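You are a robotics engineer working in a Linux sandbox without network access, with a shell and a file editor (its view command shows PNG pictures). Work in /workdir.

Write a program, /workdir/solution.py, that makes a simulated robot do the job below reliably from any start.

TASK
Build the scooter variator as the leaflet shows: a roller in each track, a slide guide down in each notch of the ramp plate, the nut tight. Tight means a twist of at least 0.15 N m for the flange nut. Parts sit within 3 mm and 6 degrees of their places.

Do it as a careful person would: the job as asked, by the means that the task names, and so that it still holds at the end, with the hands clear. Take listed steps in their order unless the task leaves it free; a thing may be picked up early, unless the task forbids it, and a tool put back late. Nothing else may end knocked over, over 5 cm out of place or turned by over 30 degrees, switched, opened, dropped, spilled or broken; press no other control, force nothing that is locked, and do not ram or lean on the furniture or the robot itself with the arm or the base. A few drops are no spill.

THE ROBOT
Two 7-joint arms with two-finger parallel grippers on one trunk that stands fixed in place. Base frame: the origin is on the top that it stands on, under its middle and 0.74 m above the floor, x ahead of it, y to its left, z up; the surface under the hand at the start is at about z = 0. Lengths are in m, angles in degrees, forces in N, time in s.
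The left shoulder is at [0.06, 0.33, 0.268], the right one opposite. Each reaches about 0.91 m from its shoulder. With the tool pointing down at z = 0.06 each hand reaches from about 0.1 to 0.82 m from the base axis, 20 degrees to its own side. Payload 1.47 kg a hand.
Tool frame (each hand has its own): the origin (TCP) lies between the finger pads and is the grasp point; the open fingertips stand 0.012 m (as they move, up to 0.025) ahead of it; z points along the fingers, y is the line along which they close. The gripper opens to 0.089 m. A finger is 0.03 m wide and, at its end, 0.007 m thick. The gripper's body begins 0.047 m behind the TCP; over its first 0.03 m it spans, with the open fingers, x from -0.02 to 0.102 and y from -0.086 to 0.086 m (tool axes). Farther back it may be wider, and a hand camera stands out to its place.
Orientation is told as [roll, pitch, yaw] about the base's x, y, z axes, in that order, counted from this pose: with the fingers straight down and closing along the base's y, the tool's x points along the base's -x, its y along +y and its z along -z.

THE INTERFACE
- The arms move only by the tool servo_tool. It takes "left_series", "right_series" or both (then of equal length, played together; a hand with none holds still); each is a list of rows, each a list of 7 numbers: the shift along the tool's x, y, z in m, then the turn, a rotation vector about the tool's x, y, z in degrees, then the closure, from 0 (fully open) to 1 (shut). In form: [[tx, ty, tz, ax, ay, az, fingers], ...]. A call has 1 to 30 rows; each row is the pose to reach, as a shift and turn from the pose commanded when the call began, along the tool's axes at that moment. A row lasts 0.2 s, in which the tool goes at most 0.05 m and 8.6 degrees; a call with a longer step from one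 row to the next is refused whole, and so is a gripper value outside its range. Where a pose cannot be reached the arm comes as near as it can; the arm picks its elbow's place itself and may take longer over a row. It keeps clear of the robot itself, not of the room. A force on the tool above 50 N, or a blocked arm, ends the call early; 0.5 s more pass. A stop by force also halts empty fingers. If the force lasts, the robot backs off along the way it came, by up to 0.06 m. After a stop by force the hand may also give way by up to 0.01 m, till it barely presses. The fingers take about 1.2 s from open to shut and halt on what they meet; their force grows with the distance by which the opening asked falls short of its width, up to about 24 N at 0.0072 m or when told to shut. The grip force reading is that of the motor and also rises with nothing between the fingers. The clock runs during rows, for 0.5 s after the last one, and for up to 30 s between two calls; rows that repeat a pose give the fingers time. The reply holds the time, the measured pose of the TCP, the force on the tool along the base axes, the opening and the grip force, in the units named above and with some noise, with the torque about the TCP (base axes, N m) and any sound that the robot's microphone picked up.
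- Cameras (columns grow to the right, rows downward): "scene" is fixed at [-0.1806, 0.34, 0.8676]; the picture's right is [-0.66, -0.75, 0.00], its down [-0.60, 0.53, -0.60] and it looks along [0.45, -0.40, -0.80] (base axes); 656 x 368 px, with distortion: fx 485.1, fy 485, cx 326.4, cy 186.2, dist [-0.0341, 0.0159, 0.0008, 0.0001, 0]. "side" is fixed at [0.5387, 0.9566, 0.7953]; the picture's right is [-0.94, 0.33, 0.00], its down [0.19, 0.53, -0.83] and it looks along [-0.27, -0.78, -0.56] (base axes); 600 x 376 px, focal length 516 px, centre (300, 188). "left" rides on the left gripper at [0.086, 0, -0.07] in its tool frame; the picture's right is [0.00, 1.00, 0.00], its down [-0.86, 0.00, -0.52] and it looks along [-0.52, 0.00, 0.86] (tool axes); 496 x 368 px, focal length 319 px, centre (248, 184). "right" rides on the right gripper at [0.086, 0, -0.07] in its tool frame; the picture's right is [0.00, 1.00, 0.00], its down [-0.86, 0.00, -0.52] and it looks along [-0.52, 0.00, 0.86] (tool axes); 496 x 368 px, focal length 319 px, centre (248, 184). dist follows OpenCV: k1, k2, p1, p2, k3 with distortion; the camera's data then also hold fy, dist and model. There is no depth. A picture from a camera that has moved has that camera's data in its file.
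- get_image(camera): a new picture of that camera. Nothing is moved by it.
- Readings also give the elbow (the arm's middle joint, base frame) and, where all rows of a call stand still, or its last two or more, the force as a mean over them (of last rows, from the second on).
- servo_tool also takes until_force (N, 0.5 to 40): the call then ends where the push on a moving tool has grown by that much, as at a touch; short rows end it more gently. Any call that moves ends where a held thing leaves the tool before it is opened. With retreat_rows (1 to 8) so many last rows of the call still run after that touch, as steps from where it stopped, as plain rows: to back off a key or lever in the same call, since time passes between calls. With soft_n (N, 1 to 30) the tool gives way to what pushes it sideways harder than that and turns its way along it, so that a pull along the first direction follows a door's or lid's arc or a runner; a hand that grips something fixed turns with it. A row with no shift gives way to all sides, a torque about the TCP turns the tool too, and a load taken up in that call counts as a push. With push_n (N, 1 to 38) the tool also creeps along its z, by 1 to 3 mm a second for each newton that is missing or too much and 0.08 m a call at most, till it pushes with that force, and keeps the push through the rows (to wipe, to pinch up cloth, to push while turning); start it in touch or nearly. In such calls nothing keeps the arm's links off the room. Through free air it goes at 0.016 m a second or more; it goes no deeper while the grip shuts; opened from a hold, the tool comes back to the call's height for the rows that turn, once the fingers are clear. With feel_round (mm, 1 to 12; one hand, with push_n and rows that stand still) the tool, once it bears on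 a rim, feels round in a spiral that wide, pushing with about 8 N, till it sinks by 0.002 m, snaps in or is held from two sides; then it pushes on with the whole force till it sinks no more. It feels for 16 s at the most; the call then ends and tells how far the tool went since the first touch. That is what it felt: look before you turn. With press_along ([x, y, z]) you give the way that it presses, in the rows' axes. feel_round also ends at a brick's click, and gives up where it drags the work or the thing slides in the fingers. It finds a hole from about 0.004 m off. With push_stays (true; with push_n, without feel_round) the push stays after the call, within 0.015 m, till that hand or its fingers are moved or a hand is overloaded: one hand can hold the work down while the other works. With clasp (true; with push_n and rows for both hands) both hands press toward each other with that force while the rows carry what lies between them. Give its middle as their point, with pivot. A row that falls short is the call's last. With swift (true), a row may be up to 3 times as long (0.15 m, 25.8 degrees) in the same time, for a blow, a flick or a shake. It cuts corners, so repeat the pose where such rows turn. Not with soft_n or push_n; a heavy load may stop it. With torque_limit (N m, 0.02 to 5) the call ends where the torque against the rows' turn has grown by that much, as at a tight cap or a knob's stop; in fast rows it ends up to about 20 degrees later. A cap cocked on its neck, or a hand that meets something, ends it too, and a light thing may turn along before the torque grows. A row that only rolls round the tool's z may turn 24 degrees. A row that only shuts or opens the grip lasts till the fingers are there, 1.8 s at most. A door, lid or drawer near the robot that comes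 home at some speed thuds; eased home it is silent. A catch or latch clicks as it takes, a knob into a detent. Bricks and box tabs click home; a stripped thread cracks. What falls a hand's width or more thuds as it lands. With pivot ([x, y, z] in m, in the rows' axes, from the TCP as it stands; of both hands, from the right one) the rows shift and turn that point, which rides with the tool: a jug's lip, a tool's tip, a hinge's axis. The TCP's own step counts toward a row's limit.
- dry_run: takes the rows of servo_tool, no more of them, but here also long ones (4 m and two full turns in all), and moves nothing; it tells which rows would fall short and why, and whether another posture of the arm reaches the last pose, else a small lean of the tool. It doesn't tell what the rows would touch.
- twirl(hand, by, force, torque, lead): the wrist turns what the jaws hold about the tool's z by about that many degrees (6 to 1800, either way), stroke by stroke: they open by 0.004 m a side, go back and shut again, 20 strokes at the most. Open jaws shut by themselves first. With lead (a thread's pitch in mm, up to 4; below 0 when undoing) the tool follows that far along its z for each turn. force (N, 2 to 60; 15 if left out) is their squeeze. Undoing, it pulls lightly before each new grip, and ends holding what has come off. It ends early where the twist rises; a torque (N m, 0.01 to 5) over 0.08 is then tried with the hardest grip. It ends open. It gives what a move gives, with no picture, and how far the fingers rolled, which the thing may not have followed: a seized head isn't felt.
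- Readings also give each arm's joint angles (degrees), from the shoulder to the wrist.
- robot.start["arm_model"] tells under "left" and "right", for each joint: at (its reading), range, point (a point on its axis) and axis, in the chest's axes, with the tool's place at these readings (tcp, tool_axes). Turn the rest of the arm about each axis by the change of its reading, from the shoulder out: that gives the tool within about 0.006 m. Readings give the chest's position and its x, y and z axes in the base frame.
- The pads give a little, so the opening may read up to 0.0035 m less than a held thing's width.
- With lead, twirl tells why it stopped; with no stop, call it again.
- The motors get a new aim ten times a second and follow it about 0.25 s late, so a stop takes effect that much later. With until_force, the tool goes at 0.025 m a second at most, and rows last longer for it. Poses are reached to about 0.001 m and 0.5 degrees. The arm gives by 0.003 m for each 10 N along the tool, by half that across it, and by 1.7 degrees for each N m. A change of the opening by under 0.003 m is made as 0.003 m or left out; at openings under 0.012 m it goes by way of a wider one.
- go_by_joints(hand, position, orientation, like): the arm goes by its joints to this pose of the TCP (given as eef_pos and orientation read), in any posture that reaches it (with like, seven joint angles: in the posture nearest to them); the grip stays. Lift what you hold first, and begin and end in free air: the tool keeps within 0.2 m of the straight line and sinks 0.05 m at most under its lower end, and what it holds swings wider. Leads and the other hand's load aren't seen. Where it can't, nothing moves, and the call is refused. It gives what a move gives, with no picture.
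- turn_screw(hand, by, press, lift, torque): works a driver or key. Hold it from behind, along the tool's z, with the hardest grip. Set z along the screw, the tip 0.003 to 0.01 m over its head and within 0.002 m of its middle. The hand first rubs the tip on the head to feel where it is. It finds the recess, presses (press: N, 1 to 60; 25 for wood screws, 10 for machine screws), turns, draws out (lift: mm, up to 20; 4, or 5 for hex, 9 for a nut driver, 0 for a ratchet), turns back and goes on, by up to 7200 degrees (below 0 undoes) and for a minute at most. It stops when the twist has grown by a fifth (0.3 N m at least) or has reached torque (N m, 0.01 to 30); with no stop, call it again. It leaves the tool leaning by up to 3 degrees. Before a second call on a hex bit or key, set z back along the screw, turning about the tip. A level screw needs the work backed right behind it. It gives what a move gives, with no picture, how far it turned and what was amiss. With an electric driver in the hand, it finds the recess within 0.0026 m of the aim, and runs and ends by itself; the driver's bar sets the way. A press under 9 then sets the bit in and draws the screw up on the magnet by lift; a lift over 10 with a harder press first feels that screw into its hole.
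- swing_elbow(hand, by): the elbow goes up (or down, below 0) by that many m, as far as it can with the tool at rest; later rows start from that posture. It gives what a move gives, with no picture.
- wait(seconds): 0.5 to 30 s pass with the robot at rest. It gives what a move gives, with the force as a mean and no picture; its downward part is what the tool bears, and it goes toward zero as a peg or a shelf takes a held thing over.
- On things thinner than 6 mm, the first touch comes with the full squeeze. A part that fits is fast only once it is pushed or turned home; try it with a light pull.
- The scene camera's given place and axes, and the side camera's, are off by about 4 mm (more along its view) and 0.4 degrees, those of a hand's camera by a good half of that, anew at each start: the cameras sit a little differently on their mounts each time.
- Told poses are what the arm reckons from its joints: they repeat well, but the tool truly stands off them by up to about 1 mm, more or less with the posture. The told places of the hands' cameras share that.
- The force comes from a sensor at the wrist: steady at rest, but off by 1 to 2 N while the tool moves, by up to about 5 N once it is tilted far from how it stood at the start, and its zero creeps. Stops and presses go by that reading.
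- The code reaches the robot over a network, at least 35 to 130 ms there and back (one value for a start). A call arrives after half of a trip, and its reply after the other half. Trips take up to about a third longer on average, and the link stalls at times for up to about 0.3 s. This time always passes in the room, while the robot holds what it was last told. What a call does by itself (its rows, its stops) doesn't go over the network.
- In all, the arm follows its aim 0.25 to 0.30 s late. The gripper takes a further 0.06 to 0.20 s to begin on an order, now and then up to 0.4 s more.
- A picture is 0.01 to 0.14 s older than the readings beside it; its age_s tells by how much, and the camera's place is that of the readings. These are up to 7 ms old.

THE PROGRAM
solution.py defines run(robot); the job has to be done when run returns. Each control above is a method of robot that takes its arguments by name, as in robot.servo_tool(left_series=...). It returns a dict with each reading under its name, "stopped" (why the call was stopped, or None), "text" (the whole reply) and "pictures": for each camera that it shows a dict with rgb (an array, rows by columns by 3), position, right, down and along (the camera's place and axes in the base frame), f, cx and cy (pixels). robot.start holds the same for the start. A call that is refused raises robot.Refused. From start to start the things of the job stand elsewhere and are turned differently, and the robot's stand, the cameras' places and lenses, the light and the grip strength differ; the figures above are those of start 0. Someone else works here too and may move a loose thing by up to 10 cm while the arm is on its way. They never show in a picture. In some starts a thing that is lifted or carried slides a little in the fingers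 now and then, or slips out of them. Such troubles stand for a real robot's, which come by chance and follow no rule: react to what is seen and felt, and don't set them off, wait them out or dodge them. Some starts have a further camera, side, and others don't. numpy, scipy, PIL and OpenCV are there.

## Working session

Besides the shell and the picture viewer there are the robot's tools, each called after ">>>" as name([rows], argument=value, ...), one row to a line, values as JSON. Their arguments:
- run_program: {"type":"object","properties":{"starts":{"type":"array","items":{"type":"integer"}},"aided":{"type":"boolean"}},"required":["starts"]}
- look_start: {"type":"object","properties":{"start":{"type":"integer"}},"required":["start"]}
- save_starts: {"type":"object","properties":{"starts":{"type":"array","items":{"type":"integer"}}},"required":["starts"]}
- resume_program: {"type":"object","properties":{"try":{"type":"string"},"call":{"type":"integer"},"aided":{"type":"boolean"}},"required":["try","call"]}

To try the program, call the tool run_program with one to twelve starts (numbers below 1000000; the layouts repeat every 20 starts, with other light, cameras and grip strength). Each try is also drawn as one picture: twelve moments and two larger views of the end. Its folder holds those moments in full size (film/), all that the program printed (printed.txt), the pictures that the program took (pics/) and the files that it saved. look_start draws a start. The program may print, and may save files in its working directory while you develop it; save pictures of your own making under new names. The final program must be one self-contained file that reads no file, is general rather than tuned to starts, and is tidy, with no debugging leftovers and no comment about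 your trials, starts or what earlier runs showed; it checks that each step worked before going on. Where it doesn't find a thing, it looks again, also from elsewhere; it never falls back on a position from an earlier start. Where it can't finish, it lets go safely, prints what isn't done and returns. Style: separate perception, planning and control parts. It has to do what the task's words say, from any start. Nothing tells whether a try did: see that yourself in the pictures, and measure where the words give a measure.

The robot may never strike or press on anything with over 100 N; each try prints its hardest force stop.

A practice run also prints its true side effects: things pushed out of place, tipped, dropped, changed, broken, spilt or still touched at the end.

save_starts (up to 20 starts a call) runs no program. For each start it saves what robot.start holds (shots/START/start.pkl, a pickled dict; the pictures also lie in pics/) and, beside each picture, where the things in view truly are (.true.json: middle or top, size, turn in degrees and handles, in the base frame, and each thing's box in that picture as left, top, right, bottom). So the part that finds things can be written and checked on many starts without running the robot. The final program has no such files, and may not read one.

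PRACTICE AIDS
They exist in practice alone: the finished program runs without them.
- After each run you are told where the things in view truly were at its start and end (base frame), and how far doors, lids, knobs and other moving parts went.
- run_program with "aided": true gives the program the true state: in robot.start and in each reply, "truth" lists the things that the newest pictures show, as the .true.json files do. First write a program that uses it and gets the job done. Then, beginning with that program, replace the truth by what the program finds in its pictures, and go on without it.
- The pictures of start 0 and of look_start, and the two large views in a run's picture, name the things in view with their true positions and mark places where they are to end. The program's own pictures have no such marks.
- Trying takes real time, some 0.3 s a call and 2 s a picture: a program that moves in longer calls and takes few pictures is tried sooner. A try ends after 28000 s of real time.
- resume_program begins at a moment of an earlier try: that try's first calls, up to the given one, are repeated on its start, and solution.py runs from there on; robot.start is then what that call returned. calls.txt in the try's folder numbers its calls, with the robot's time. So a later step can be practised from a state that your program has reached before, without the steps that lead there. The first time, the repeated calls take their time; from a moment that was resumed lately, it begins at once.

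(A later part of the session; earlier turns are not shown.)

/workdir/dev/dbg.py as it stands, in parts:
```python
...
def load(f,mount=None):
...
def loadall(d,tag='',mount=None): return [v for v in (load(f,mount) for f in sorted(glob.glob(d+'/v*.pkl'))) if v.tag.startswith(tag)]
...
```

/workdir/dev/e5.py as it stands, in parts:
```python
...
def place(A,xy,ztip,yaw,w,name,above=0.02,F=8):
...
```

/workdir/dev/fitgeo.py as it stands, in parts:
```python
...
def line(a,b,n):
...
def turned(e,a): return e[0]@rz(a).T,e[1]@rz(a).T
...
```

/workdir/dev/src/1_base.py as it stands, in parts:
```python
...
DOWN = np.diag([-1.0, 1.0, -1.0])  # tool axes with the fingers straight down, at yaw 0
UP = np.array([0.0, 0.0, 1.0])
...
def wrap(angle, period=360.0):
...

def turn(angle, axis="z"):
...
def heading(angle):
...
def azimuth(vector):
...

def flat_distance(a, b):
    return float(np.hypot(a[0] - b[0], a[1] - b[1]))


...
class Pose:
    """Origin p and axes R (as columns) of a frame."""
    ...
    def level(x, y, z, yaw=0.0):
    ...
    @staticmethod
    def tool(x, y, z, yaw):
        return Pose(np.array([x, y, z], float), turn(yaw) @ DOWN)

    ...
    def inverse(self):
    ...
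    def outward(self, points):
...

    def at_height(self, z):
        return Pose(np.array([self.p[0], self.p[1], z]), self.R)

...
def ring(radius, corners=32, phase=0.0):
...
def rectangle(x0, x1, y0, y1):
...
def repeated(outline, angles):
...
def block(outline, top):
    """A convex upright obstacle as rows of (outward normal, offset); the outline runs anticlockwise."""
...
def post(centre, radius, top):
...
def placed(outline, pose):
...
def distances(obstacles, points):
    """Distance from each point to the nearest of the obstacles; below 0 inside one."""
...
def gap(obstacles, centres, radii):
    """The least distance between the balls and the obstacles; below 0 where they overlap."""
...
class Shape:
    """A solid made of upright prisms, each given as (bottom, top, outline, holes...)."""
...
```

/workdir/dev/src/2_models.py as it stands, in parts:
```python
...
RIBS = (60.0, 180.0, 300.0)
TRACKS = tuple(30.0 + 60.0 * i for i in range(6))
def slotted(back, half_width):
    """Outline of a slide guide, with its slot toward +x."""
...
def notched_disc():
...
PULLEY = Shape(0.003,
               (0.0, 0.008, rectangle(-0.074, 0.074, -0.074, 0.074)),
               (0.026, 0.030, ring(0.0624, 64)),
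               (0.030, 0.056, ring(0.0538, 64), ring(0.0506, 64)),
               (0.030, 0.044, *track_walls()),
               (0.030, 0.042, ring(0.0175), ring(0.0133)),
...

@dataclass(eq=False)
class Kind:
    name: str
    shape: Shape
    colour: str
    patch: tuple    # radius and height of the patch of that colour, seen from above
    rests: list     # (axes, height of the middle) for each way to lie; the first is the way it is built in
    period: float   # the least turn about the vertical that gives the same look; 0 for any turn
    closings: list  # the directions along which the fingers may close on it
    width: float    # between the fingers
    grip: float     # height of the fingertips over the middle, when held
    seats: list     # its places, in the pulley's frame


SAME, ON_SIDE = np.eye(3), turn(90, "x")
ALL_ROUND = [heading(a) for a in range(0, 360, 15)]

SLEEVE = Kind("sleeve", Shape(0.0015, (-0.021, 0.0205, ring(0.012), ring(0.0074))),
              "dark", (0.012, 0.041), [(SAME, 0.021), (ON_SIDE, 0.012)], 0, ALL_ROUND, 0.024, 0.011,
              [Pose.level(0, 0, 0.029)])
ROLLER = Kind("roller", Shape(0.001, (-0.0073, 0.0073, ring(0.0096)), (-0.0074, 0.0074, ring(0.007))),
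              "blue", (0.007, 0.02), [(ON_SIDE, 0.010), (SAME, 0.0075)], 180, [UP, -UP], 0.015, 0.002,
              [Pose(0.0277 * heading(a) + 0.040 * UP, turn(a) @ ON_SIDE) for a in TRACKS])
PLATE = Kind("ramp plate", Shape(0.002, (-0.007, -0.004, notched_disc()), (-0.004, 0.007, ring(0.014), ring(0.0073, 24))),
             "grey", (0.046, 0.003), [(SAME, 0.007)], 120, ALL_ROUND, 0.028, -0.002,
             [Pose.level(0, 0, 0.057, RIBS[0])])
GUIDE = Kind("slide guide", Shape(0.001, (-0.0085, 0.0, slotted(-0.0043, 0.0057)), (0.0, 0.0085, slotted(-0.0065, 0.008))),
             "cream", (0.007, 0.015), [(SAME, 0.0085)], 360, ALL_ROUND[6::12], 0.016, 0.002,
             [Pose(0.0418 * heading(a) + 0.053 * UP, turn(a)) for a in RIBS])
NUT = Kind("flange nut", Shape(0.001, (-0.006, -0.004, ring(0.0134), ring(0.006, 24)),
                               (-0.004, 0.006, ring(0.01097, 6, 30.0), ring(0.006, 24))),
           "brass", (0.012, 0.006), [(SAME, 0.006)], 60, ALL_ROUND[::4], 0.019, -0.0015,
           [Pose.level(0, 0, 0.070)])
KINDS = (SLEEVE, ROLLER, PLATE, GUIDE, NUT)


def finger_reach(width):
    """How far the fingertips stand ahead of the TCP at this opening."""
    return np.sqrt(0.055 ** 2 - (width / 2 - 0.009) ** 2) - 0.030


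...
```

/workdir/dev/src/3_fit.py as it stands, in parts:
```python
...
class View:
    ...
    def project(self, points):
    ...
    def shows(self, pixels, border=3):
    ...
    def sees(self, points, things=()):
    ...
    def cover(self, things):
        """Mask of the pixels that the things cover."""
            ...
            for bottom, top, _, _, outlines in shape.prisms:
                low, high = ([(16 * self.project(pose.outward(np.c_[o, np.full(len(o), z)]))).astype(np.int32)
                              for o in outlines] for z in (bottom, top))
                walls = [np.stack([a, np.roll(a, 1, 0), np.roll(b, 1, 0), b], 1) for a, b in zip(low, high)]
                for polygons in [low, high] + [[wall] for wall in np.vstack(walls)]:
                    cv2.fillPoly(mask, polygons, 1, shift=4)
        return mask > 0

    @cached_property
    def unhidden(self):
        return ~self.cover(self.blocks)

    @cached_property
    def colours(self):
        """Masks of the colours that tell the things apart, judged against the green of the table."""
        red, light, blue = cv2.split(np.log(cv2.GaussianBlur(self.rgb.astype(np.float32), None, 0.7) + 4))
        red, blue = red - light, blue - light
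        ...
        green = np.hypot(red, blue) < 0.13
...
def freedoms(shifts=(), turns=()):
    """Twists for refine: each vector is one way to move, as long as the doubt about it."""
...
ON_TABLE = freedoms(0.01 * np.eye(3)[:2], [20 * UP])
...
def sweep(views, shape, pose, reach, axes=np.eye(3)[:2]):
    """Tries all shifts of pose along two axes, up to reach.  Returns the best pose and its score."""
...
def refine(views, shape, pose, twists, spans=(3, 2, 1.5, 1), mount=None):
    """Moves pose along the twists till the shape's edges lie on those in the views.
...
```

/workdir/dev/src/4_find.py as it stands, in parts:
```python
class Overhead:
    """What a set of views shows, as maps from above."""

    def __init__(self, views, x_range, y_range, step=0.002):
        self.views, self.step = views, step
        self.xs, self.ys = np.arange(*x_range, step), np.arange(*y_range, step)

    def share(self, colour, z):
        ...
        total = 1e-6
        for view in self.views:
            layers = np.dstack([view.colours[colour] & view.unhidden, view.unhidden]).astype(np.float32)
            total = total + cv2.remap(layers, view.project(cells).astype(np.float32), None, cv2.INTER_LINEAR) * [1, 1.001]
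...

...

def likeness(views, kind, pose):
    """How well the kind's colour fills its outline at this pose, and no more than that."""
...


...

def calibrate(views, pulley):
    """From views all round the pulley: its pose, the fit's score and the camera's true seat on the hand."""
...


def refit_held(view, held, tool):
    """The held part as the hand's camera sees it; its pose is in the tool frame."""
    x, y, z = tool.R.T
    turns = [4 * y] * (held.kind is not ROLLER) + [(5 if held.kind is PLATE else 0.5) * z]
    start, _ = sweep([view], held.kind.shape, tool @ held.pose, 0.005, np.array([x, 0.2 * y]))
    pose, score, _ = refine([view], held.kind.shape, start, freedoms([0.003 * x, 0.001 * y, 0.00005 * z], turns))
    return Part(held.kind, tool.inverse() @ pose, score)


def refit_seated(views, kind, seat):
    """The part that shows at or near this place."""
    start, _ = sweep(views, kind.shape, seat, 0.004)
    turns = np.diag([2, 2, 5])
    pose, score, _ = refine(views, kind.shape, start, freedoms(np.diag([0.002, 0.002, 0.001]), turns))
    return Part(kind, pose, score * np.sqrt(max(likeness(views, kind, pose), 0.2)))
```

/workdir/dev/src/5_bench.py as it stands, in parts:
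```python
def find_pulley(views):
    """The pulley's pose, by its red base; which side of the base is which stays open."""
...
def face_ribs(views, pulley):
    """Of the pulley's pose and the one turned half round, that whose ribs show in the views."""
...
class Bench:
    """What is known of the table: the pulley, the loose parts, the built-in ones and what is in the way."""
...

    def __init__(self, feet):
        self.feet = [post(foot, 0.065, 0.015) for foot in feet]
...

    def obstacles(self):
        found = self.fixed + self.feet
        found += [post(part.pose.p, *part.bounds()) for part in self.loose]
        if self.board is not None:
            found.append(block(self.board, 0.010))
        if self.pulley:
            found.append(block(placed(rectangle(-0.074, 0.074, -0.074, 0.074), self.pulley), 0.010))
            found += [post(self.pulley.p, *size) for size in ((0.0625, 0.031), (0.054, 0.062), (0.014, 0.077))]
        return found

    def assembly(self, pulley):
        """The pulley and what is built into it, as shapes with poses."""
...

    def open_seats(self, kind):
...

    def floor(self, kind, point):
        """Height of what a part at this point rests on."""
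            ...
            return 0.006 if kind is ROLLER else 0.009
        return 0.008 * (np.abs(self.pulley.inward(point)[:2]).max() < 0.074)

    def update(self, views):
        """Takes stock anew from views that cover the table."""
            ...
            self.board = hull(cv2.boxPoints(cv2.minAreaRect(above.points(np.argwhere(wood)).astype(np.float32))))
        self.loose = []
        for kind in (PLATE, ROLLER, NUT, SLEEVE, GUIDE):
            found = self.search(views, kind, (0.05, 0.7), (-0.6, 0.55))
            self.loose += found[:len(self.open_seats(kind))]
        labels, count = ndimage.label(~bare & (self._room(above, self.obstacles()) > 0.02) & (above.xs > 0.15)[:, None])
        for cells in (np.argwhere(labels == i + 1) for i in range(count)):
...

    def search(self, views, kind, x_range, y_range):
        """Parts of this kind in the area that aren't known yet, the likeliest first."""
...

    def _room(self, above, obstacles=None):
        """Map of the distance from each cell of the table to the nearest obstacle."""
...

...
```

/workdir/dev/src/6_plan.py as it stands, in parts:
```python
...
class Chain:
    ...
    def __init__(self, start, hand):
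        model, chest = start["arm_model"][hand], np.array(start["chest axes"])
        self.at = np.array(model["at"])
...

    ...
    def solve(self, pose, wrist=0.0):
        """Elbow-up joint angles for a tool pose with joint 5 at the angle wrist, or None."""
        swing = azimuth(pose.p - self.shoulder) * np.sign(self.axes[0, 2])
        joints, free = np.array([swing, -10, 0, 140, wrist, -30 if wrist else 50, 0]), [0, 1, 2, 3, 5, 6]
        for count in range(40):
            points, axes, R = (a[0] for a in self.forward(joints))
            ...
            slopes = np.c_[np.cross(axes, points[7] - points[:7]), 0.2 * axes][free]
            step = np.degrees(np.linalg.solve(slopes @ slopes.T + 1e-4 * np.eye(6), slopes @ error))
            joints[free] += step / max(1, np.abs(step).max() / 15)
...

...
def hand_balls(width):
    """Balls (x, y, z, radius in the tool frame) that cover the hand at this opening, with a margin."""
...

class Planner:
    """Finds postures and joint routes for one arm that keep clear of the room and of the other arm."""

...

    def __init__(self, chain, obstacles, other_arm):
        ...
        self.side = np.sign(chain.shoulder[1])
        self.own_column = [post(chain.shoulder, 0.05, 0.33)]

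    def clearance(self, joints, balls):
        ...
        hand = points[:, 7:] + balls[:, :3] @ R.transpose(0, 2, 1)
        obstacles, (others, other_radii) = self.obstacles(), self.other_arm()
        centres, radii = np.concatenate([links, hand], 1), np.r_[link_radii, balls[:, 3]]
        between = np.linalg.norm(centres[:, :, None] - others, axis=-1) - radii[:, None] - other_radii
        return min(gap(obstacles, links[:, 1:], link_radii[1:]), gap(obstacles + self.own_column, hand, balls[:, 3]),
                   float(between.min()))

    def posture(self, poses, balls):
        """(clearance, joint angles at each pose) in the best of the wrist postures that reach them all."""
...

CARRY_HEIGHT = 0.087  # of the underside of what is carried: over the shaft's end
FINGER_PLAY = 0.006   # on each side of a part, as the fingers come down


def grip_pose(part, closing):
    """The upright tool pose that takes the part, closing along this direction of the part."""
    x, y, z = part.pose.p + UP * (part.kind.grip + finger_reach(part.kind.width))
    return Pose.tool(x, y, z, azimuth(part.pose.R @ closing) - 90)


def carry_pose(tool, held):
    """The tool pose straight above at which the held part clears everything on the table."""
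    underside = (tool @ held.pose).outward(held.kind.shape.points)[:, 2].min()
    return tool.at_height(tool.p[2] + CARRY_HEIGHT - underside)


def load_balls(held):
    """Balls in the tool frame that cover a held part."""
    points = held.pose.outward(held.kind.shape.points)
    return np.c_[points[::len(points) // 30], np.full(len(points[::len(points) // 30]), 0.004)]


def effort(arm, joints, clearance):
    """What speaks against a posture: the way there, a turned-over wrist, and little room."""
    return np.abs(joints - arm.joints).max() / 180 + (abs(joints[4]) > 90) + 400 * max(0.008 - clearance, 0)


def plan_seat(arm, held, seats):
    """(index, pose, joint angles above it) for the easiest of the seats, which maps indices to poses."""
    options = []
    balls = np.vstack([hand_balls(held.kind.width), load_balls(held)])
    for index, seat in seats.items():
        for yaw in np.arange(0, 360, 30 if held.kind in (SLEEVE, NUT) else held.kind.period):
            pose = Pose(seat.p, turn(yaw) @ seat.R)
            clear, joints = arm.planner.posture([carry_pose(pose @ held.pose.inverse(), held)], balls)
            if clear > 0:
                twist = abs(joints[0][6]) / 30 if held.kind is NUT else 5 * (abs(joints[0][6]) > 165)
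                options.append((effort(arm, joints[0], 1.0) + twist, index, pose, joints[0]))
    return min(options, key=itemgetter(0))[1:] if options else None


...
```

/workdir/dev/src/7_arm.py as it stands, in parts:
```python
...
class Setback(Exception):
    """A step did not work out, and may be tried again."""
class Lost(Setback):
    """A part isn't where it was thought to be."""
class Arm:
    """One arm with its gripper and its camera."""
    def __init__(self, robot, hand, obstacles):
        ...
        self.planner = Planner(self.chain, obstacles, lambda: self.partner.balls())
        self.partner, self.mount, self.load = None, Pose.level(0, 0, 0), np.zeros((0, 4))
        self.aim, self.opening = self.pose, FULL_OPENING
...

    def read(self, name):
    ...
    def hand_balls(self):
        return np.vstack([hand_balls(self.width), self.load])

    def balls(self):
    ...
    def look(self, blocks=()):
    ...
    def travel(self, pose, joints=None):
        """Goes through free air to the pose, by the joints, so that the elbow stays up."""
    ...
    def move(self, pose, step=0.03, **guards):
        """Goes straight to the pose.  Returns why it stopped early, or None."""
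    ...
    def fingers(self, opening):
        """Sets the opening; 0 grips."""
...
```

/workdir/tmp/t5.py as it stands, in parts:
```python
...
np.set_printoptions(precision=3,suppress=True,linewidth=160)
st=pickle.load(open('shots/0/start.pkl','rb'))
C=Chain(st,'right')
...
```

```bash
cd /workdir && python3 - <<'E'
import pickle
s=pickle.load(open('shots/0/start.pkl','rb')); print(s['arm_model']['left']['range'])
s=open('dev/src/2_models.py').read()
a=s.index("@dataclass(eq=False)"); b=s.index("def finger_reach")
s=s[:a]+'''@dataclass(eq=False)
class Kind:
    """A sort of loose part.  Directions are in the part's own frame."""
    name: str
    shape: Shape
    colour: str
    patches: list   # (radius, height) of the patch of that colour that it may show from above
    rests: list     # (axes, least turn that looks the same) for each way to lie; the first is that of its seat
    ups: list       # directions that may point up in its seat
    closings: list  # directions along which the fingers may close to build it in
    width: float    # between the fingers then
    grip: float     # height of the fingertips over its middle then
    seats: list     # its places, in the pulley's frame

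    def underside(self, axes):
        """How far it reaches below its middle with these axes."""
        return -(self.shape.points @ axes[2]).min()


AS_IS, ON_SIDE, UPSIDE_DOWN = np.eye(3), turn(90, "x"), turn(180, "x")
ALL_ROUND = [heading(a) for a in range(0, 360, 15)]

SLEEVE = Kind(
    "sleeve", Shape(0.0015, (-0.0207, 0.0207, ring(0.012), ring(0.0074))),
    colour="dark", patches=[(0.012, 0.041), (0.015, 0.015)], rests=[(AS_IS, 0), (ON_SIDE, 180)],
    ups=[UP, -UP], closings=ALL_ROUND, width=0.024, grip=0.011, seats=[Pose.level(0, 0, 0.029)])
ROLLER = Kind(
    "roller", Shape(0.001, (-0.0073, 0.0073, ring(0.0096)), (-0.0074, 0.0074, ring(0.007))),
    colour="blue", patches=[(0.009, 0.016)], rests=[(ON_SIDE, 180), (AS_IS, 0)],
    ups=ALL_ROUND, closings=[UP, -UP], width=0.015, grip=0.002,
    seats=[Pose(0.028 * heading(a) + 0.040 * UP, turn(a) @ ON_SIDE) for a in TRACKS])
PLATE = Kind(
    "ramp plate", Shape(0.002, (-0.007, -0.004, notched_disc()), (-0.004, 0.007, ring(0.014), ring(0.0073, 24))),
    colour="grey", patches=[(0.046, 0.003)], rests=[(AS_IS, 120)],
    ups=[UP], closings=ALL_ROUND, width=0.028, grip=-0.002, seats=[Pose.level(0, 0, 0.057, RIBS[0])])
GUIDE = Kind(
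    "slide guide", Shape(0.001, (-0.0085, 0.0, slotted(-0.0043, 0.0057)), (0.0, 0.0085, slotted(-0.0065, 0.008))),
    colour="cream", patches=[(0.008, 0.013)],
    rests=[(axes, 360) for axes in (AS_IS, UPSIDE_DOWN, ON_SIDE, ON_SIDE.T, turn(90, "y"), turn(-90, "y"))],
    ups=[UP], closings=ALL_ROUND[6::12], width=0.016, grip=0.002,
    seats=[Pose(0.0418 * heading(a) + 0.053 * UP, turn(a)) for a in RIBS])
NUT = Kind(
    "flange nut", Shape(0.001, (-0.006, -0.004, ring(0.0134), ring(0.006, 24)),
                        (-0.004, 0.006, ring(0.01097, 6, 30.0), ring(0.006, 24))),
    colour="brass", patches=[(0.012, 0.008)], rests=[(AS_IS, 60), (UPSIDE_DOWN, 60), (turn(111, "y"), 360)],
    ups=[UP], closings=ALL_ROUND[::4], width=0.019, grip=-0.0015, seats=[Pose.level(0, 0, 0.070)])
KINDS = (SLEEVE, ROLLER, PLATE, GUIDE, NUT)


'''+s[b:]
open('dev/src/2_models.py','w').write(s)

s=open('dev/src/1_base.py').read()
s=s.replace('''def flat_distance(''','''def unit(vector):
    return vector / (np.linalg.norm(vector) + 1e-12)


def angle_between(a, b):
    return float(np.degrees(np.arctan2(np.linalg.norm(np.cross(a, b)), a @ b)))


def swing(a, b):
    """The least rotation that takes the direction a to b."""
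    return Rotation.from_rotvec(unit(np.cross(a, b)) * angle_between(a, b), degrees=True).as_matrix()


def flat_distance(''')
s=s.replace('''    def tool(x, y, z, yaw):
        return Pose(np.array([x, y, z], float), turn(yaw) @ DOWN)''','''    def tool(x, y, z, yaw, pitch=0.0):
        """Fingers down; pitch leans the hand about their closing line, with the camera's side up."""
        return Pose(np.array([x, y, z], float), turn(yaw) @ DOWN @ turn(pitch, "y"))''')
s=s.replace('''    def at_height(self, z):''','''    def raised(self, rise):
        return Pose(self.p + rise * UP, self.R)

    def at_height(self, z):''')
open('dev/src/1_base.py','w').write(s)

s=open('dev/src/4_find.py').read()
a=s.index("def likeness("); b=s.index("def calibrate("); c=s.index("def refit_held(")
s=s[:a]+'''@dataclass(eq=False)
class Part:
    kind: Kind
    pose: Pose
    score: float = 1.0

    @property
    def points(self):
        return self.pose.outward(self.kind.shape.points)

    @property
    def up(self):
        """The direction that is to point up in its seat."""
        if self.kind is ROLLER:
            return unit(UP - self.pose.R[:, 2] * self.pose.R[2, 2] + 1e-6 * self.pose.R[:, 0])
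        return max((self.pose.R @ up for up in self.kind.ups), key=itemgetter(2))

    @property
    def lean(self):
        return angle_between(self.up, UP)

    def blocks(self):
        """Obstacles that cover it."""
        for bottom, top, corners, *_ in self.kind.shape.prisms:
            points = self.pose.outward(np.vstack([np.c_[corners, np.full(len(corners), z)] for z in (bottom, top)]))
            sides = ring(1.0, 12, azimuth(max(self.pose.R.T, key=lambda axis: np.hypot(*axis[:2]))))
            yield np.vstack([np.c_[sides, np.zeros(12), (points[:, :2] @ sides.T).max(0)], [0, 0, 1, points[:, 2].max()]])


def likeness(views, kind, pose):
    """How well the kind's colour fills its outline at this pose, and no more than that."""
    inside, around = [[0.0]], [[0.0]]
    for view in views:
        distance = np.linalg.norm(pose.p - view.camera.p)
        steps = np.linspace(-1.4, 1.4, 25) * kind.shape.radius * view.focal / distance
        pixels = view.project(pose.p) + np.array(list(itertools.product(steps, steps)))
        rays = view.rays(pixels)
        depth = view.depth(rays, [(kind.shape, pose)])
        covered = np.isfinite(depth)
        near, wider = (ndimage.binary_dilation(covered.reshape(25, 25), iterations=n).ravel() for n in (1, 3))
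        seen = view.shows(pixels) & (view.depth(rays, view.blocks) > np.minimum(depth, distance))
        for chosen, samples in ((covered, inside), (wider & ~near, around)):
            columns, rows = pixels[chosen & seen].round().astype(int).T
            samples.append(view.colours[kind.colour][rows, columns])
    return float(np.concatenate(inside).mean() - np.concatenate(around).mean())


def fitted(views, kind, pose, twists):
    """The part that fits best near the pose, scored by its edges and its colour."""
    pose, score, _ = refine(views, kind.shape, pose, twists)
    return Part(kind, pose, float(score * np.sqrt(np.clip(likeness(views, kind, pose), 0.1, 1))))


def triangulate(views, shape, pose, reach):
    """Seeks the shape in each view alone.  Returns the pose where the lines of sight meet, and a score."""
    matrix, vector, scores = 0.02 * np.outer(UP, UP), 0.02 * pose.p[2] * UP, []
    for view in views:
        found, score = sweep([view], shape, pose, reach)
        sight = unit(found.p - view.camera.p)
        across = score * (np.eye(3) - np.outer(sight, sight))
        matrix, vector = matrix + across, vector + across @ found.p
        scores.append(score)
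    return Pose(np.linalg.solve(matrix + 1e-6 * np.eye(3), vector + 1e-6 * pose.p), pose.R), np.mean(scores)


def locate(views, kind, point, floor, reach=0.01, step=15):
    """The loose part near the point, lying in whatever way matches the views best."""
    views = [view for view in views if view.sees(point[None] + UP * 0.01).any()] or views[-1:]
    twists = ON_TABLE if len(views) == 1 else np.vstack([ON_TABLE, freedoms([0.002 * UP], 4 * np.eye(3)[:2])])
    options = []
    for axes, period in kind.rests:
        middle = np.r_[point[:2], floor + kind.underside(axes)]
        options += [triangulate(views, kind.shape, Pose(middle, turn(yaw) @ axes), reach)
                    for yaw in np.arange(0, period or 1, min(step, 0.2 / kind.shape.radius))]
    parts = [fitted(views, kind, pose, twists) for pose, _ in sorted(options, key=second)[-8:]]
    for part in parts:
        part.score /= 1 + (max(abs(part.points[:, 2].min() - floor) - 0.003, 0) / 0.02) ** 2
    return max(parts, key=lambda part: part.score)


def settle(view, part, floor):
    """A part that stands about right is taken to stand level, and is placed by this view alone."""
    pose = part.pose
    if part.lean < (8 if part.kind is not PLATE else 2):
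        pose = Pose(pose.p, swing(part.up, UP) @ pose.R)
        resting = floor + part.kind.underside(pose.R)
        pose = pose.at_height(resting if abs(pose.p[2] - resting) < 0.003 else pose.p[2])
    return fitted([view], part.kind, pose, ON_TABLE)


'''+s[b:c]+'''def refit_held(view, held, tool):
    """The held part as the hand's camera sees it; its pose is in the tool frame."""
    x, y, z = tool.R.T
    shape, spin = held.kind.shape, (5 if held.kind is PLATE else 0.1) * z
    start, _ = sweep([view], shape, tool @ held.pose, 0.005, np.array([x, 0.05 * y]))
    pose, score, _ = refine([view], shape, start, freedoms([0.003 * x, 0.0001 * y], [spin]))
    return Part(held.kind, tool.inverse() @ pose, score)


def refit_seated(views, kind, seat):
    """The part that shows at or near this place."""
    start, _ = triangulate(views, kind.shape, seat, 0.003)
    starts = [Pose(start.p, turn(yaw) @ seat.R) for yaw in ((0, 15, 30, 45) if kind is NUT else (0,))]
    twists = freedoms(np.diag([0.002, 0.002, 0.001]), np.diag([1, 1, 5]))
    return max((fitted(views, kind, pose, twists) for pose in starts), key=lambda part: part.score)
'''
open('dev/src/4_find.py','w').write(s)
s=open('dev/src/3_fit.py').read()
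s=s.replace('''    @cached_property
    def unhidden(self):
        return ~self.cover(self.blocks)

''','')
open('dev/src/3_fit.py','w').write(s)
s=open('dev/src/4_find.py').read()
s=s.replace('''    def __init__(self, views, x_range, y_range, step=0.002):
        self.views, self.step = views, step
''','''    def __init__(self, views, x_range, y_range, step=0.002):
        self.views, self.step = views, step
        self.unhidden = [~view.cover(view.blocks) for view in views]
''').replace("""        for view in self.views:
            layers = np.dstack([view.colours[colour] & view.unhidden, view.unhidden])""","""        for view, unhidden in zip(self.views, self.unhidden):
            layers = np.dstack([view.colours[colour] & unhidden, unhidden])""")
open('dev/src/4_find.py','w').write(s)

s=open('dev/src/5_bench.py').read()
a=s.index("    def obstacles(self):"); b=s.index("    def assembly")
s=s[:a]+'''    def obstacles(self):
        found = self.fixed + self.feet + [b for part in self.loose for b in part.blocks()]
        if self.board is not None:
            found.append(block(self.board, 0.010))
        if self.pulley:
            found += [block(placed(outline, self.pulley), top) for outline, top in self.PULLEY_PARTS]
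            found += [b for (kind, _), pose in self.built.items() for b in Part(kind, self.pulley @ pose).blocks()]
        return found

'''+s[b:]
s=s.replace('''    def __init__(self, feet):''','''    PULLEY_PARTS = [(rectangle(-0.074, 0.074, -0.074, 0.074), 0.010), (ring(0.063, 16), 0.031),
                    (ring(0.052, 16), 0.044), (ring(0.007, 8), 0.077),
                    *((rim, 0.056) for rim in repeated(rectangle(0.0505, 0.054, -0.0095, 0.0095), range(0, 360, 20))),
                    *((rib, 0.059) for rib in repeated(rectangle(0.043, 0.051, -0.0013, 0.0013), RIBS))]

    def __init__(self, feet):''')
s=s.replace('''        return 0.008 * (np.abs''','''        if self.in_pulley(point):
            return 0.053 if (PLATE, 0) in self.built else 0.044
        return 0.008 * (np.abs''')
s=s.replace('''    def floor(self''','''    def in_pulley(self, point):
        return flat_distance(point, self.pulley.p) < 0.052 and point[2] > 0.025

    def floor(self''')
a=s.index("    def search("); b=s.index("    def _room")
s=s[:a]+'''    def search(self, above, kind):
        """Parts of this kind on the table that aren't known yet, the likeliest first."""
        found = []
        taken = self.fixed + self.feet + [post(self.pulley.p, 0.052, 1.0)]
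        taken += [b for part in self.loose for b in part.blocks()]
        taken += [post(place, 0.015, 1.0) for other, place in self.mistaken if other is kind]
        patches = [patch for radius, z in kind.patches for patch in above.patches(kind.colour, radius, z)]
        for strength, point in sorted(patches, key=itemgetter(0), reverse=True):
            if gap(taken, point * [1, 1, 0], 0.002) > 0 and len(found) < len(kind.seats) + 4:
                part = locate(above.views, kind, point, self.floor(kind, point), 0.005, 30)
                found.append((part, strength * part.score))
                taken.append(post(point, 0.8 * kind.shape.radius + 0.004, 1.0))
        return [part for part, merit in sorted(found, key=second, reverse=True) if merit > 0.04]

    def free_spots(self, near):
        """Places on the bare table with room round them, the nearest first."""
        spots = np.array(list(itertools.product(np.arange(0.2, 0.5, 0.025), np.arange(-0.4, 0.41, 0.025), [0.0])))
        room = np.minimum(distances(self.obstacles(), spots, flat=True), 0.09)
        order = np.argsort(np.linalg.norm(spots - near, axis=1) - 6 * room)
        return spots[order[room[order] > 0.055]]

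'''+s[b:]
s=s.replace('''        self.loose = []
        for kind in (PLATE, ROLLER, NUT, SLEEVE, GUIDE):
            found = self.search(views, kind, (0.05, 0.7), (-0.6, 0.55))
            self.loose += found[:len(self.open_seats(kind))]
''','''        self.loose, closer = [], Overhead(views, (0.04, 0.76), (-0.66, 0.6))
        for kind in (PLATE, ROLLER, NUT, SLEEVE, GUIDE):
            if self.open_seats(kind):
                self.loose += self.search(closer, kind)[:len(self.open_seats(kind))]
''')
s=s.replace("distances(self.obstacles(), spots, flat=True)","distances([o[o[:, 2] < 1] for o in self.obstacles()], spots)")
open('dev/src/5_bench.py','w').write(s)

s=open('dev/src/6_plan.py').read()
s=s.replace('''        joints, free = np.array([swing, -10, 0, 140, wrist, -30 if wrist else 50, 0]), [0, 1, 2, 3, 5, 6]
''','''        joints = np.array([swing, -10, 0, 140, wrist, -30 if wrist else 50, 0])
        free = [0, 1, 2, 3, 5, 6] if pose.R[2, 2] < -0.99 else list(range(7))
''').replace("1e-4 * np.eye(6)","1e-4 * np.eye(len(free))").replace("[swing, -10","[bearing, -10").replace("        swing = azimuth","        bearing = azimuth")
s=s.replace("self.own_column = [post(chain.shoulder, 0.05, 0.33)]","self.own_column = post(chain.shoulder, 0.05, 0.33)").replace("gap(obstacles + self.own_column, hand","gap(obstacles + [self.own_column], hand").replace("obstacles, (others, other_radii) = self.obstacles(), self.other_arm()","obstacles, (others, other_radii) = self.obstacles() + [TABLE], self.other_arm()")
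s=s.replace("class Planner:","TABLE = np.array([[0.0, 0.0, 1.0, 0.0]])\n\n\nclass Planner:")
s=s[:s.index("CARRY_HEIGHT =")]+'''CARRY_HEIGHT = 0.087  # of the underside of what is carried: over the shaft's end
FINGER_PLAY = 0.006   # on each side of a part, as the fingers come down


@dataclass
class Grasp:
    arm: "Arm"
    tool: Pose
    joints: np.ndarray  # at the carrying height over it
    width: float
    play: float
    turning: float = 0.0  # by how much the part is then to be turned about the closing line


def carry_pose(tool, held, underside=CARRY_HEIGHT):
    """The tool pose straight above or below at which the held part's underside is at that height."""
    return tool.raised(underside - tool.outward(held.points)[:, 2].min())


def in_hand(tool, part):
    return Part(part.kind, tool.inverse() @ part.pose)


def load_balls(held):
    """Balls in the tool frame that cover a held part."""
    points = held.points[::len(held.points) // 30]
    return np.c_[points, np.full(len(points), 0.003)]


def effort(arm, joints, clearance=1.0):
    """What speaks against a posture: the way there, a turned-over wrist, a joint's end, little room."""
    return (np.abs(joints - arm.joints).max() / 180 + (abs(joints[4]) > 90) + (abs(joints[6]) > 165)
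            + 400 * max(0.008 - clearance, 0))


def handicap(arm, tool, part, hiding):
    """What speaks against a tool pose by a part: a long reach, or something between the part and the camera."""
    sight = np.linspace(part.pose.p, tool.outward(arm.eye), 30)
    return 3 * flat_distance(arm.chain.shoulder, tool.p) + 3 * (gap(hiding, sight, 0.004) < 0 < gap(hiding, sight[0], 0))


def plan_look(arms, part, hiding, yaws):
    """(arm, tool pose, joint angles) to look at the part from above, if possible from none of these yaws."""
    options, z = [], max(part.points[:, 2].max() + 0.07, 0.115)
    for arm, yaw, back in itertools.product(arms, range(0, 360, 30), (0.0, 0.05)):
        tool = Pose.tool(*(part.pose.p - back * heading(yaw))[:2], z + back, yaw)
        if back == 0 or not options:
            clear, joints = arm.planner.posture([tool], hand_balls(0.03))
            if clear > 0.002:
                repeats = sum(abs(wrap(yaw - other)) < 50 for other in yaws)
                cost = effort(arm, joints[0], clear) + handicap(arm, tool, part, hiding) + repeats + 40 * back
                options.append((cost, arm, tool, joints[0]))
    return min(options, key=itemgetter(0))[1:] if options else None


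def plan_seat(arm, held, seats):
    """(index, pose, joint angles above it) for the easiest of the seats, which maps indices to poses."""
    options, kind = [], held.kind
    balls = np.vstack([hand_balls(kind.width), load_balls(held)])
    for (index, seat), yaw in itertools.product(seats.items(), range(0, 360, kind.rests[0][1] or 30)):
        pose = Pose(seat.p, turn(yaw) @ seat.R)
        clear, joints = arm.planner.posture([carry_pose(pose @ held.pose.inverse(), held)], balls)
        if clear > 0:
            options.append((effort(arm, joints[0]) + (kind is NUT) * abs(joints[0][6]) / 30, index, pose, joints[0]))
    return min(options, key=itemgetter(0))[1:] if options else None


def as_seated(tool, part):
    """The part in the tool frame, with the axes that it has in its seat."""
    along = part.pose.R[:, 2 if part.kind is ROLLER else 1]
    along, up = (-along if part.kind is ROLLER else along), part.up
    axes = np.array([np.cross(along, up), along, up]).T @ part.kind.rests[0][0]
    return in_hand(tool, Part(part.kind, Pose(part.pose.p, axes)))


def plan_grasp(arms, part, seats, hiding):
    """The easiest grasp from which the part can be put in its seat, or None."""
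    kind, options = part.kind, []
    if part.lean > 30:
        return None
    for arm, closing, play in itertools.product(arms, kind.closings, (FINGER_PLAY, FINGER_PLAY / 2)):
        y, z = part.pose.R @ closing, -part.up
        tool = Pose(part.pose.p - z * (kind.grip + finger_reach(kind.width)), np.array([np.cross(y, z), y, z]).T)
        if play == FINGER_PLAY or len(options) < 2:
            above = carry_pose(tool, in_hand(tool, part))
            clear, joints = arm.planner.posture([above, tool], hand_balls(kind.width + 2 * play))
            if clear > -0.001:
                cost = effort(arm, joints[0], clear) + handicap(arm, tool.raised(0.03), part, hiding) + 2 * (play < FINGER_PLAY)
                options.append((cost, Grasp(arm, tool, joints[0], kind.width, play)))
    for _, grasp in sorted(options, key=itemgetter(0)):
        if plan_seat(grasp.arm, as_seated(grasp.tool, part), seats[grasp.arm]):
            return grasp
    return None


def fingertip_depth(axes, width):
    """How far the lower corner of the fingers reaches below the TCP."""
    return 0.015 * abs(axes[2, 0]) - finger_reach(width) * axes[2, 2]


def pinch(part, axes, turning, play, obstacles):
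    """(merit, tool pose, width) of the best place for pads with these axes on a part that is to be turned."""
    points = (part.points - part.pose.p) @ axes
    low, high = points[:, 1].min(), points[:, 1].max()
    width = high - low
    shifts = np.array(list(itertools.product(np.arange(-0.02, 0.021, 0.002), [(low + high) / 2],
                                             np.arange(-0.016, 0.013, 0.001) - finger_reach(width))))
    hold = 1.0
    for face in (points[points[:, 1] < low + 0.0005], points[points[:, 1] > high - 0.0005]):
        on_pad = face - shifts[:, None]
        inside = np.minimum(0.015 - abs(on_pad[..., 0]), finger_reach(width) - on_pad[..., 2])
        hold = np.minimum(hold, np.clip(inside / 0.004, 0, 1).mean(1))
    after = axes @ turn(turning, "y")
    drop = fingertip_depth(after, width) - shifts @ after[2] + (points @ after[2]).min()
    merit = 10 * np.minimum(hold, 0.4) - 200 * np.maximum(drop, 0) - 30 * abs(shifts[:, 0])
    balls = hand_balls(width + 2 * play)
    good = np.flatnonzero(hold > 0.12)
    centres = part.pose.p + (shifts[good, None] + balls[:, :3]) @ axes.T
    room = (distances(obstacles, centres) - balls[:, 3]).min(1, initial=1.0)
    good = good[(room > 0) & (centres[..., 2] - balls[:, 3] > 0.0015).all(1)]
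    if len(good) == 0 or width + 2 * play > 0.085:
        return -np.inf, None, width
    best = good[merit[good].argmax()]
    return merit[best], Pose(part.pose.p + axes @ shifts[best], axes), width


def plan_turn(arms, part, obstacles):
    """A grasp to turn the part toward the way it's built in, or at least to move it to more room; or None."""
    options = []
    nearby = [o for o in obstacles if gap([o], part.pose.p, 0) < 0.15] + [TABLE]
    for closing in ALL_ROUND[::6 if part.kind is GUIDE else 2] + [UP, -UP]:
        y = part.pose.R @ closing
        if abs(y[2]) > 0.3:
            continue
        ups = [part.pose.R @ up for up in part.kind.ups if abs(up @ closing) < 0.1]
        angles = [np.degrees(np.arctan2(np.cross(up, UP) @ y, up[2])) for up in ups]
        turnings = {0} | {round(np.clip(a, -most, most)) for a in angles for most in (90, 78) if abs(a) > 30}
        for turning, play in itertools.product(turnings, (FINGER_PLAY, FINGER_PLAY / 2)):
            axes = Pose.tool(0, 0, 0, azimuth(y) - 90, 0.12 * abs(turning) - turning / 2).R
            merit, tool, width = pinch(part, axes, turning, play, nearby)
            if tool:
                options.append((merit + abs(turning) / 12 + 300 * play - 5 * abs(y[2]), tool, width, play, turning))
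    for _, tool, width, play, turning in sorted(options, key=itemgetter(0), reverse=True):
        for arm in sorted(arms, key=lambda arm: abs(flat_distance(arm.chain.shoulder, tool.p) - 0.4)):
            clear, joints = arm.planner.posture([carry_pose(tool, in_hand(tool, part)), tool], hand_balls(width + 2 * play))
            if clear > -0.001:
                return Grasp(arm, tool, joints[0], width, play, turning)
    return None


def plan_set_down(arm, held, axes, spots):
    """(tool pose, joint angles above it) to lay the held part on one of the spots, with the tool leaning like axes."""
    balls = hand_balls(arm.width + 0.01)
    for spot in spots[:40]:
        options = []
        for yaw in range(0, 360, 30):
            R = turn(yaw) @ axes
            tool = carry_pose(Pose(spot - R @ held.pose.p, R), held, 0.0005)
            tool = tool.at_height(max(tool.p[2], fingertip_depth(R, arm.width) + 0.001))
            clear, joints = arm.planner.posture([carry_pose(tool, held), tool], balls)
            if clear > -0.0005:
                options.append((effort(arm, joints[0]), tool, joints[0]))
        if options:
            return min(options, key=itemgetter(0))[1:]
    return None
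'''
open('dev/src/6_plan.py','w').write(s)
E
cat > dev/src/8_job.py <<'E'


class Job:
    """The steps of the leaflet."""

    # kind: height of the part's underside as it goes in, lowest height of the fingertips, force that ends the way down
    WAY_IN = {SLEEVE: (0.079, 0.046, 5), ROLLER: (0.061, 0.0485, 4), PLATE: (0.079, 0.053, 5),
              GUIDE: (0.061, 0.0555, 8), NUT: (0.079, 0.070, 4)}

    def __init__(self, robot):
        self.robot = robot
        self.arms = [Arm(robot, hand, lambda: self.bench.obstacles()) for hand in ("left", "right")]
        self.arms[0].partner, self.arms[1].partner = self.arms[::-1]
        self.bench = Bench([arm.chain.shoulder for arm in self.arms])
        self.pulley = {}  # as each arm sees it

    # ---- looking about ----

    def survey(self):
        views = {}
        for arm in self.arms:
            self.park(arm)
        for arm in self.arms:
            side = arm.planner.side
            views[arm] = []
            for x, y, yaw in ((0.33, 0.32, 90), (0.28, 0.13, 0), (0.33, 0.36, -110)):
                arm.travel(Pose.tool(x, side * y, 0.32, side * yaw))
                views[arm].append(arm.look())
        everything = sum(views.values(), [])
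        if not self.pulley:
            self.bench.pulley, score = find_pulley(everything)
            for arm in self.arms:
                self.calibrate(arm)
                self.park(arm)
                for view in views[arm]:
                    view.camera = view.told @ arm.mount
        for view in everything:
            view.blocks += self.bench.assembly(self.bench.pulley)
        self.bench.update(everything)

    def calibrate(self, arm):
        centre = self.bench.pulley.p
        views = []
        for yaw in azimuth(centre - arm.chain.shoulder) + np.array([45, 135, 225, 315]):
            arm.travel(Pose.tool(*centre[:2], 0.135, yaw))
            views.append(arm.look())
        pulley, score, arm.mount = calibrate(views, self.bench.pulley)
        self.pulley[arm] = self.bench.pulley = face_ribs(views, pulley)

    def rise(self, arm, z=0.115):
        if arm.aim.p[2] < z - 0.002:
            arm.move(arm.aim.at_height(z))

    def park(self, arm):
        side = arm.planner.side
        home = Pose.tool(0.33, side * 0.36, 0.32, -110 * side)
        if np.linalg.norm(arm.aim.p - home.p) > 0.01:
            self.rise(arm)
            arm.travel(home)

    def bring(self, arm, pose, joints=None):
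        """Takes the other arm out of the way, then this one to the pose."""
        self.park(arm.partner)
        self.rise(arm)
        arm.travel(pose, joints)

    def seats(self, arm, kind):
        return {i: self.pulley[arm] @ kind.seats[i] for i in self.bench.open_seats(kind)}

    # ---- taking a part ----

    def examine(self, part):
        """Looks at the part from close by.  Returns it as seen, and a grasp with the hand just over it, or None."""
        kind, views, yaws, arm = part.kind, [], [], None
        hiding = [post(self.bench.pulley.p, 0.056, 0.06)]
        for _ in range(6):
            grasp = plan_grasp(self.arms, part, {each: self.seats(each, kind) for each in self.arms}, hiding)
            if len(views) > 1 and (grasp is None or grasp.arm is arm and self.is_over(grasp)):
                return part, grasp
            if grasp and views:
                arm = grasp.arm
                self.hover(grasp, part)
            else:
                plan = plan_look(self.arms, part, hiding, yaws + [grasp.tool.yaw] if grasp else yaws)
                if plan is None:
                    raise Setback(f"no hand gets near the {kind.name}")
                arm = plan[0]
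                self.bring(*plan)
                arm.fingers(kind.width + 2 * FINGER_PLAY)
            views.append(arm.look(self.bench.assembly(self.pulley[arm])))
            yaws.append(arm.aim.yaw)
            floor = self.bench.floor(kind, part.pose.p)
            part = settle(views[-1], locate(views[-2:] if len(views) < 3 else [views[0], views[-1]], kind, part.pose.p, floor), floor)
            if part.score < 0.2:
                raise Lost(f"the {kind.name} isn't where it was")
        raise Setback(f"the {kind.name} doesn't look the same twice")

    def is_over(self, grasp):
        aim = grasp.arm.aim
        return (flat_distance(grasp.tool.p, aim.p) < 0.008 and abs(wrap(grasp.tool.yaw - aim.yaw)) < 12
                and aim.p[2] - grasp.tool.p[2] < 0.05)

    def hover(self, grasp, part):
        """Brings the open fingers just over the part."""
        arm, tool = grasp.arm, grasp.tool
        self.bring(arm, carry_pose(tool, in_hand(tool, part)), grasp.joints)
        arm.fingers(grasp.width + 2 * grasp.play)
        if arm.move(tool.at_height(part.points[:, 2].max() + 0.02 + fingertip_depth(tool.R, grasp.width)), until_force=8):
            raise Lost(f"something is in the way over the {part.kind.name}")

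    def take(self, grasp, part):
        """From just over the part: grips it and lifts it."""
        arm, tool, kind = grasp.arm, grasp.tool, part.kind
        arm.fingers(grasp.width + 2 * grasp.play)
        arm.move(tool.at_height(part.points[:, 2].max() + 0.007 + fingertip_depth(tool.R, grasp.width)))
        if arm.move(tool, until_force=6) and arm.pose.p[2] > tool.p[2] + 0.002:
            raise Lost(f"the fingers met something by the {kind.name}")
        arm.fingers(0)
        if abs(arm.width - grasp.width) > 0.0035:
            arm.fingers(grasp.width + 2 * grasp.play)
            raise Lost(f"the fingers missed the {kind.name}")
        held = in_hand(Pose(arm.pose.p + tool.R[:, 1] * (tool.R[:, 1] @ (tool.p - arm.pose.p)), tool.R), part)
        arm.hold(held)
        arm.move(carry_pose(arm.aim, held), **({"until_force": 15} if self.bench.in_pulley(part.pose.p) else {}))
        arm.check_hold()

    def set_aside(self, arm, turning=0.0):
        """Lays what the hand holds on a free spot of the table, turned by so much about the closing line."""
        plan = plan_set_down(arm, arm.held, arm.aim.R @ turn(turning, "y"), self.bench.free_spots(arm.aim.p))
        if plan is None:
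            raise Setback(f"there is no room to put the {arm.held.kind.name} down")
        (tool, joints), held = plan, arm.held
        self.bring(arm, carry_pose(tool, held), joints)
        arm.check_hold()
        arm.move(tool.raised(0.015))
        arm.move(tool, until_force=4)
        part = Part(held.kind, arm.pose @ held.pose)
        self.release(arm, 0.01)
        return part

    def fetch(self, kind):
        """Gets a part of this kind into a hand, the right way up.  Returns the arm."""
        parts = [part for part in self.bench.loose if part.kind is kind]
        if not parts:
            raise Lost(f"no {kind.name} is in sight")
        part = max(parts, key=lambda part: part.score + self.bench.in_pulley(part.pose.p))
        self.bench.loose.remove(part)
        for _ in range(6):
            part, grasp = self.examine(part)
            if grasp:
                self.take(grasp, part)
                grasp.arm.hold(as_seated(grasp.arm.pose, Part(kind, grasp.arm.pose @ grasp.arm.held.pose)))
                return grasp.arm
            grasp = plan_turn(self.arms, part, self.bench.obstacles())
            if grasp is None:
                raise Setback(f"no hand can take the {kind.name}")
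            self.hover(grasp, part)
            self.take(grasp, part)
            part = self.set_aside(grasp.arm, grasp.turning)
        raise Setback(f"the {kind.name} won't stand the right way up")

    # ---- building it in ----

    def line_up(self, arm, entry):
        """Brings the held part over a seat, its underside at the height entry.  Returns the seat's index and tool pose."""
        held, kind = arm.held, arm.held.kind
        plan = plan_seat(arm, held, self.seats(arm, kind))
        if plan is None:
            raise Setback(f"the {kind.name} can't be brought to its place")
        index, seat, joints = plan
        tool = seat @ held.pose.inverse()
        arm.travel(carry_pose(tool, held, max(CARRY_HEIGHT, entry + 0.02)), joints)
        arm.move(carry_pose(tool, held, entry + 0.008))
        arm.check_hold()
        view = arm.look()
        seen = refit_held(view, held, arm.pose)
        view.blocks.append((kind.shape, arm.pose @ seen.pose))
        view.blocks += self.bench.assembly(self.pulley[arm])[1:]
        pulley = refine([view], PULLEY, self.pulley[arm], freedoms(0.001 * np.eye(3)[:2], [0.1 * UP]))[0]
        seat = pulley @ self.pulley[arm].inverse() @ seat
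        if kind is GUIDE:
            view.blocks = view.blocks[:2] + [(PULLEY, pulley)]
            plate = refine([view], PLATE.shape, pulley @ PLATE.seats[0], freedoms(0.001 * np.eye(3)[:2], [2 * UP]))[0]
            off = wrap(plate.yaw - (pulley @ PLATE.seats[0]).yaw, 120)
            seat = Pose(plate.p * [1, 1, 0], turn(np.clip(off, -1, 1)) @ pulley.R) @ pulley.inverse() @ seat
        goal = seat @ seen.pose.inverse()
        arm.move(carry_pose(goal, seen, entry))
        return index, goal

    def release(self, arm, opening=0.006):
        arm.fingers(arm.width + opening)
        arm.hold(None)
        self.rise(arm, 0.135)

    def audit(self, arm, kind):
        """Looks into the pulley from two sides, and notes which seats of this kind are filled."""
        pulley, views = self.pulley[arm], []
        for key in [key for key in self.bench.built if key[0] is kind]:
            del self.bench.built[key]
        start = arm.aim.yaw if abs(arm.joints[6]) < 165 else azimuth(pulley.p - arm.chain.shoulder) + 180
        for yaw in (start, start - 80 * np.sign(arm.joints[6] or 1) * arm.chain.axes[6, 2]):
            self.bring(arm, Pose.tool(*(pulley.p + 0.02 * heading(yaw))[:2], 0.135, yaw))
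            views.append(arm.look(self.bench.assembly(pulley)))
        for index, seat in enumerate(kind.seats):
            part = refit_seated(views, kind, pulley @ seat)
            pose = pulley.inverse() @ part.pose
            if part.score > 0.15 and np.linalg.norm(pose.p - seat.p) < 0.0025:
                self.bench.built[kind, index] = seat

    def build(self, kind):
        arm = self.fetch(kind)
        entry, lowest_tips, force = self.WAY_IN[kind]
        index, goal = self.line_up(arm, entry)
        arm.move(goal.at_height(lowest_tips + finger_reach(kind.width)), until_force=force)
        if kind is NUT:
            for _ in range(5):
                arm.reading = self.robot.twirl(hand=arm.hand, by=1080, force=15, torque=0.3, lead=1.25)
                if arm.reading["stopped"]:
                    break
            arm.aim, arm.opening = arm.pose, arm.width
        self.release(arm)
        self.audit(arm, kind)
        if (kind, index) not in self.bench.built:
            raise Lost(f"the {kind.name} isn't in its place")

    def run(self):
        self.survey()
        for kind in KINDS:
            for attempt in range(len(kind.seats) + 3):
                if not self.bench.open_seats(kind):
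                    break
                try:
                    self.build(kind)
                except Setback as setback:
                    print(setback)
                    for arm in self.arms:
                        if arm.held and arm.width > 0.005:
                            self.rise(arm, 0.135)
                            self.set_aside(arm)
                        arm.hold(None)
                    self.survey()
            else:
                if self.bench.open_seats(kind):
                    return
        for arm in self.arms:
            self.park(arm)


def run(robot):
    Job(robot).run()
E
python3 - <<'E'
s=open('/workdir/dev/src/7_arm.py').read()
s=s.replace("self.partner, self.mount, self.load = None, Pose.level(0, 0, 0), np.zeros((0, 4))","self.partner, self.mount, self.held, self.held_width = None, Pose.level(0, 0, 0), None, 0.0")
s=s.replace('''        return np.vstack([hand_balls(self.width), self.load])
''','''        return np.vstack([hand_balls(self.width), load_balls(self.held)]) if self.held else hand_balls(self.width)

    def hold(self, held):
        """Notes the part that is now between the fingers, with its pose in the tool frame."""
        self.held, self.held_width = held, self.width

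    def check_hold(self):
        if self.width < 0.005:
            raise Lost(f"the {self.held.kind.name} slipped out of the fingers")
''')
open('/workdir/dev/src/7_arm.py','w').write(s)
E
cat > tmp/t.py <<'E'
exec(open('dev/dbg.py').read())
def runcal(d):
    P,M={}, {}
    for h in('left','right'):
        V=[v for v in loadall(d,'calib') if v.hand==h]; P[h],s,M[h]=calibrate(V,Pose.level(*V[0].tool.p[:2],0,0))
    return P,M
for d,nb in (('runs/015_start12',5),('runs/015_start14',0),('runs/013_start2',0),('runs/014_start19',0)):
    P,M=runcal(d); V=[v for v in loadall(d,'survey',M) if v.hand!='scene'][-6:]
    B=Bench([np.array([0.06,0.33]),np.array([0.06,-0.33])]); B.pulley=P['left']
    for i in range(nb): B.built[ROLLER,i]=ROLLER.seats[i]; B.built[SLEEVE,0]=SLEEVE.seats[0]
    for v in V: v.blocks+=B.assembly(B.pulley)
    t0=time.time(); B.update(V); print(d,time.time()-t0,[(p.kind.name[:6],(p.pose.p*1e3).round().astype(int).tolist(),round(p.lean),round(p.score,2)) for p in B.loose])
E
python3 tmp/t.py
```

```text
[[-175.0, 175.0], [-116.0, 118.0], [-175.0, 175.0], [-3.0, 181.0], [-175.0, 175.0], [-95.0, 178.0], [-175.0, 175.0]]
runs/015_start12 7.629296779632568 [('ramp p', [209, -211, 4], 1, np.float64(0.56)), ('roller', [351, 126, 8], 86, 0.39), ('flange', [312, -272, 7], 2, 0.34), ('slide ', [471, 345, 7], 105, np.float64(0.58)), ('slide ', [364, 101, 9], 5, 0.48), ('slide ', [235, -72, 5], 3, np.float64(0.48))]
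runs/015_start14 7.885411739349365 [('ramp p', [387, -217, 5], 0, 0.76), ('roller', [296, 236, 14], 2, 0.62), ('roller', [239, 238, 14], 1, 0.58), ('roller', [237, 194, 14], 2, 0.61), ('roller', [293, 148, 14], 0, 0.53), ('roller', [295, 192, 12], 1, np.float64(0.47)), ('roller', [236, 150, 11], 1, np.float64(0.49)), ('flange', [200, 50, 4], 2, 0.55), ('sleeve', [436, 119, 9], 89, np.float64(0.53)), ('slide ', [472, -125, 5], 3, np.float64(0.66)), ('slide ', [398, 323, 6], 2, 0.54), ('slide ', [481, -52, 5], 2, np.float64(0.6))]
runs/013_start2 8.318754196166992 [('ramp p', [386, -312, 3], 2, np.float64(0.52)), ('roller', [345, 160, 13], 2, np.float64(0.45)), ('roller', [365, 74, 13], 0, 0.46), ('roller', [355, 117, 13], 0, 0.45), ('roller', [299, 104, 14], 1, 0.46), ('roller', [310, 61, 12], 2, np.float64(0.44)), ('roller', [290, 147, 13], 2, np.float64(0.44)), ('flange', [417, -159, 2], 0, np.float64(0.56)), ('sleeve', [263, -268, 17], 1, np.float64(0.54)), ('slide ', [421, -100, 5], 2, np.float64(0.5)), ('slide ', [149, -149, 5], 3, np.float64(0.38)), ('slide ', [212, -5, 3], 2, np.float64(0.37))]
runs/014_start19 7.997725963592529 [('ramp p', [242, -410, 3], 1, np.float64(0.65)), ('roller', [153, 98, 11], 1, np.float64(0.55)), ('roller', [167, 139, 12], 1, np.float64(0.53)), ('roller', [139, 56, 12], 1, np.float64(0.52)), ('roller', [194, 38, 11], 0, np.float64(0.5)), ('roller', [208, 80, 12], 4, np.float64(0.45)), ('roller', [222, 121, 12], 1, np.float64(0.45)), ('flange', [297, 22, 7], 0, 0.58), ('sleeve', [107, -79, 21], 0, 0.65), ('slide ', [346, -284, 5], 5, np.float64(0.5)), ('slide ', [442, 151, 5], 7, np.float64(0.53)), ('slide ', [329, 72, 4], 3, np.float64(0.48))]
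```

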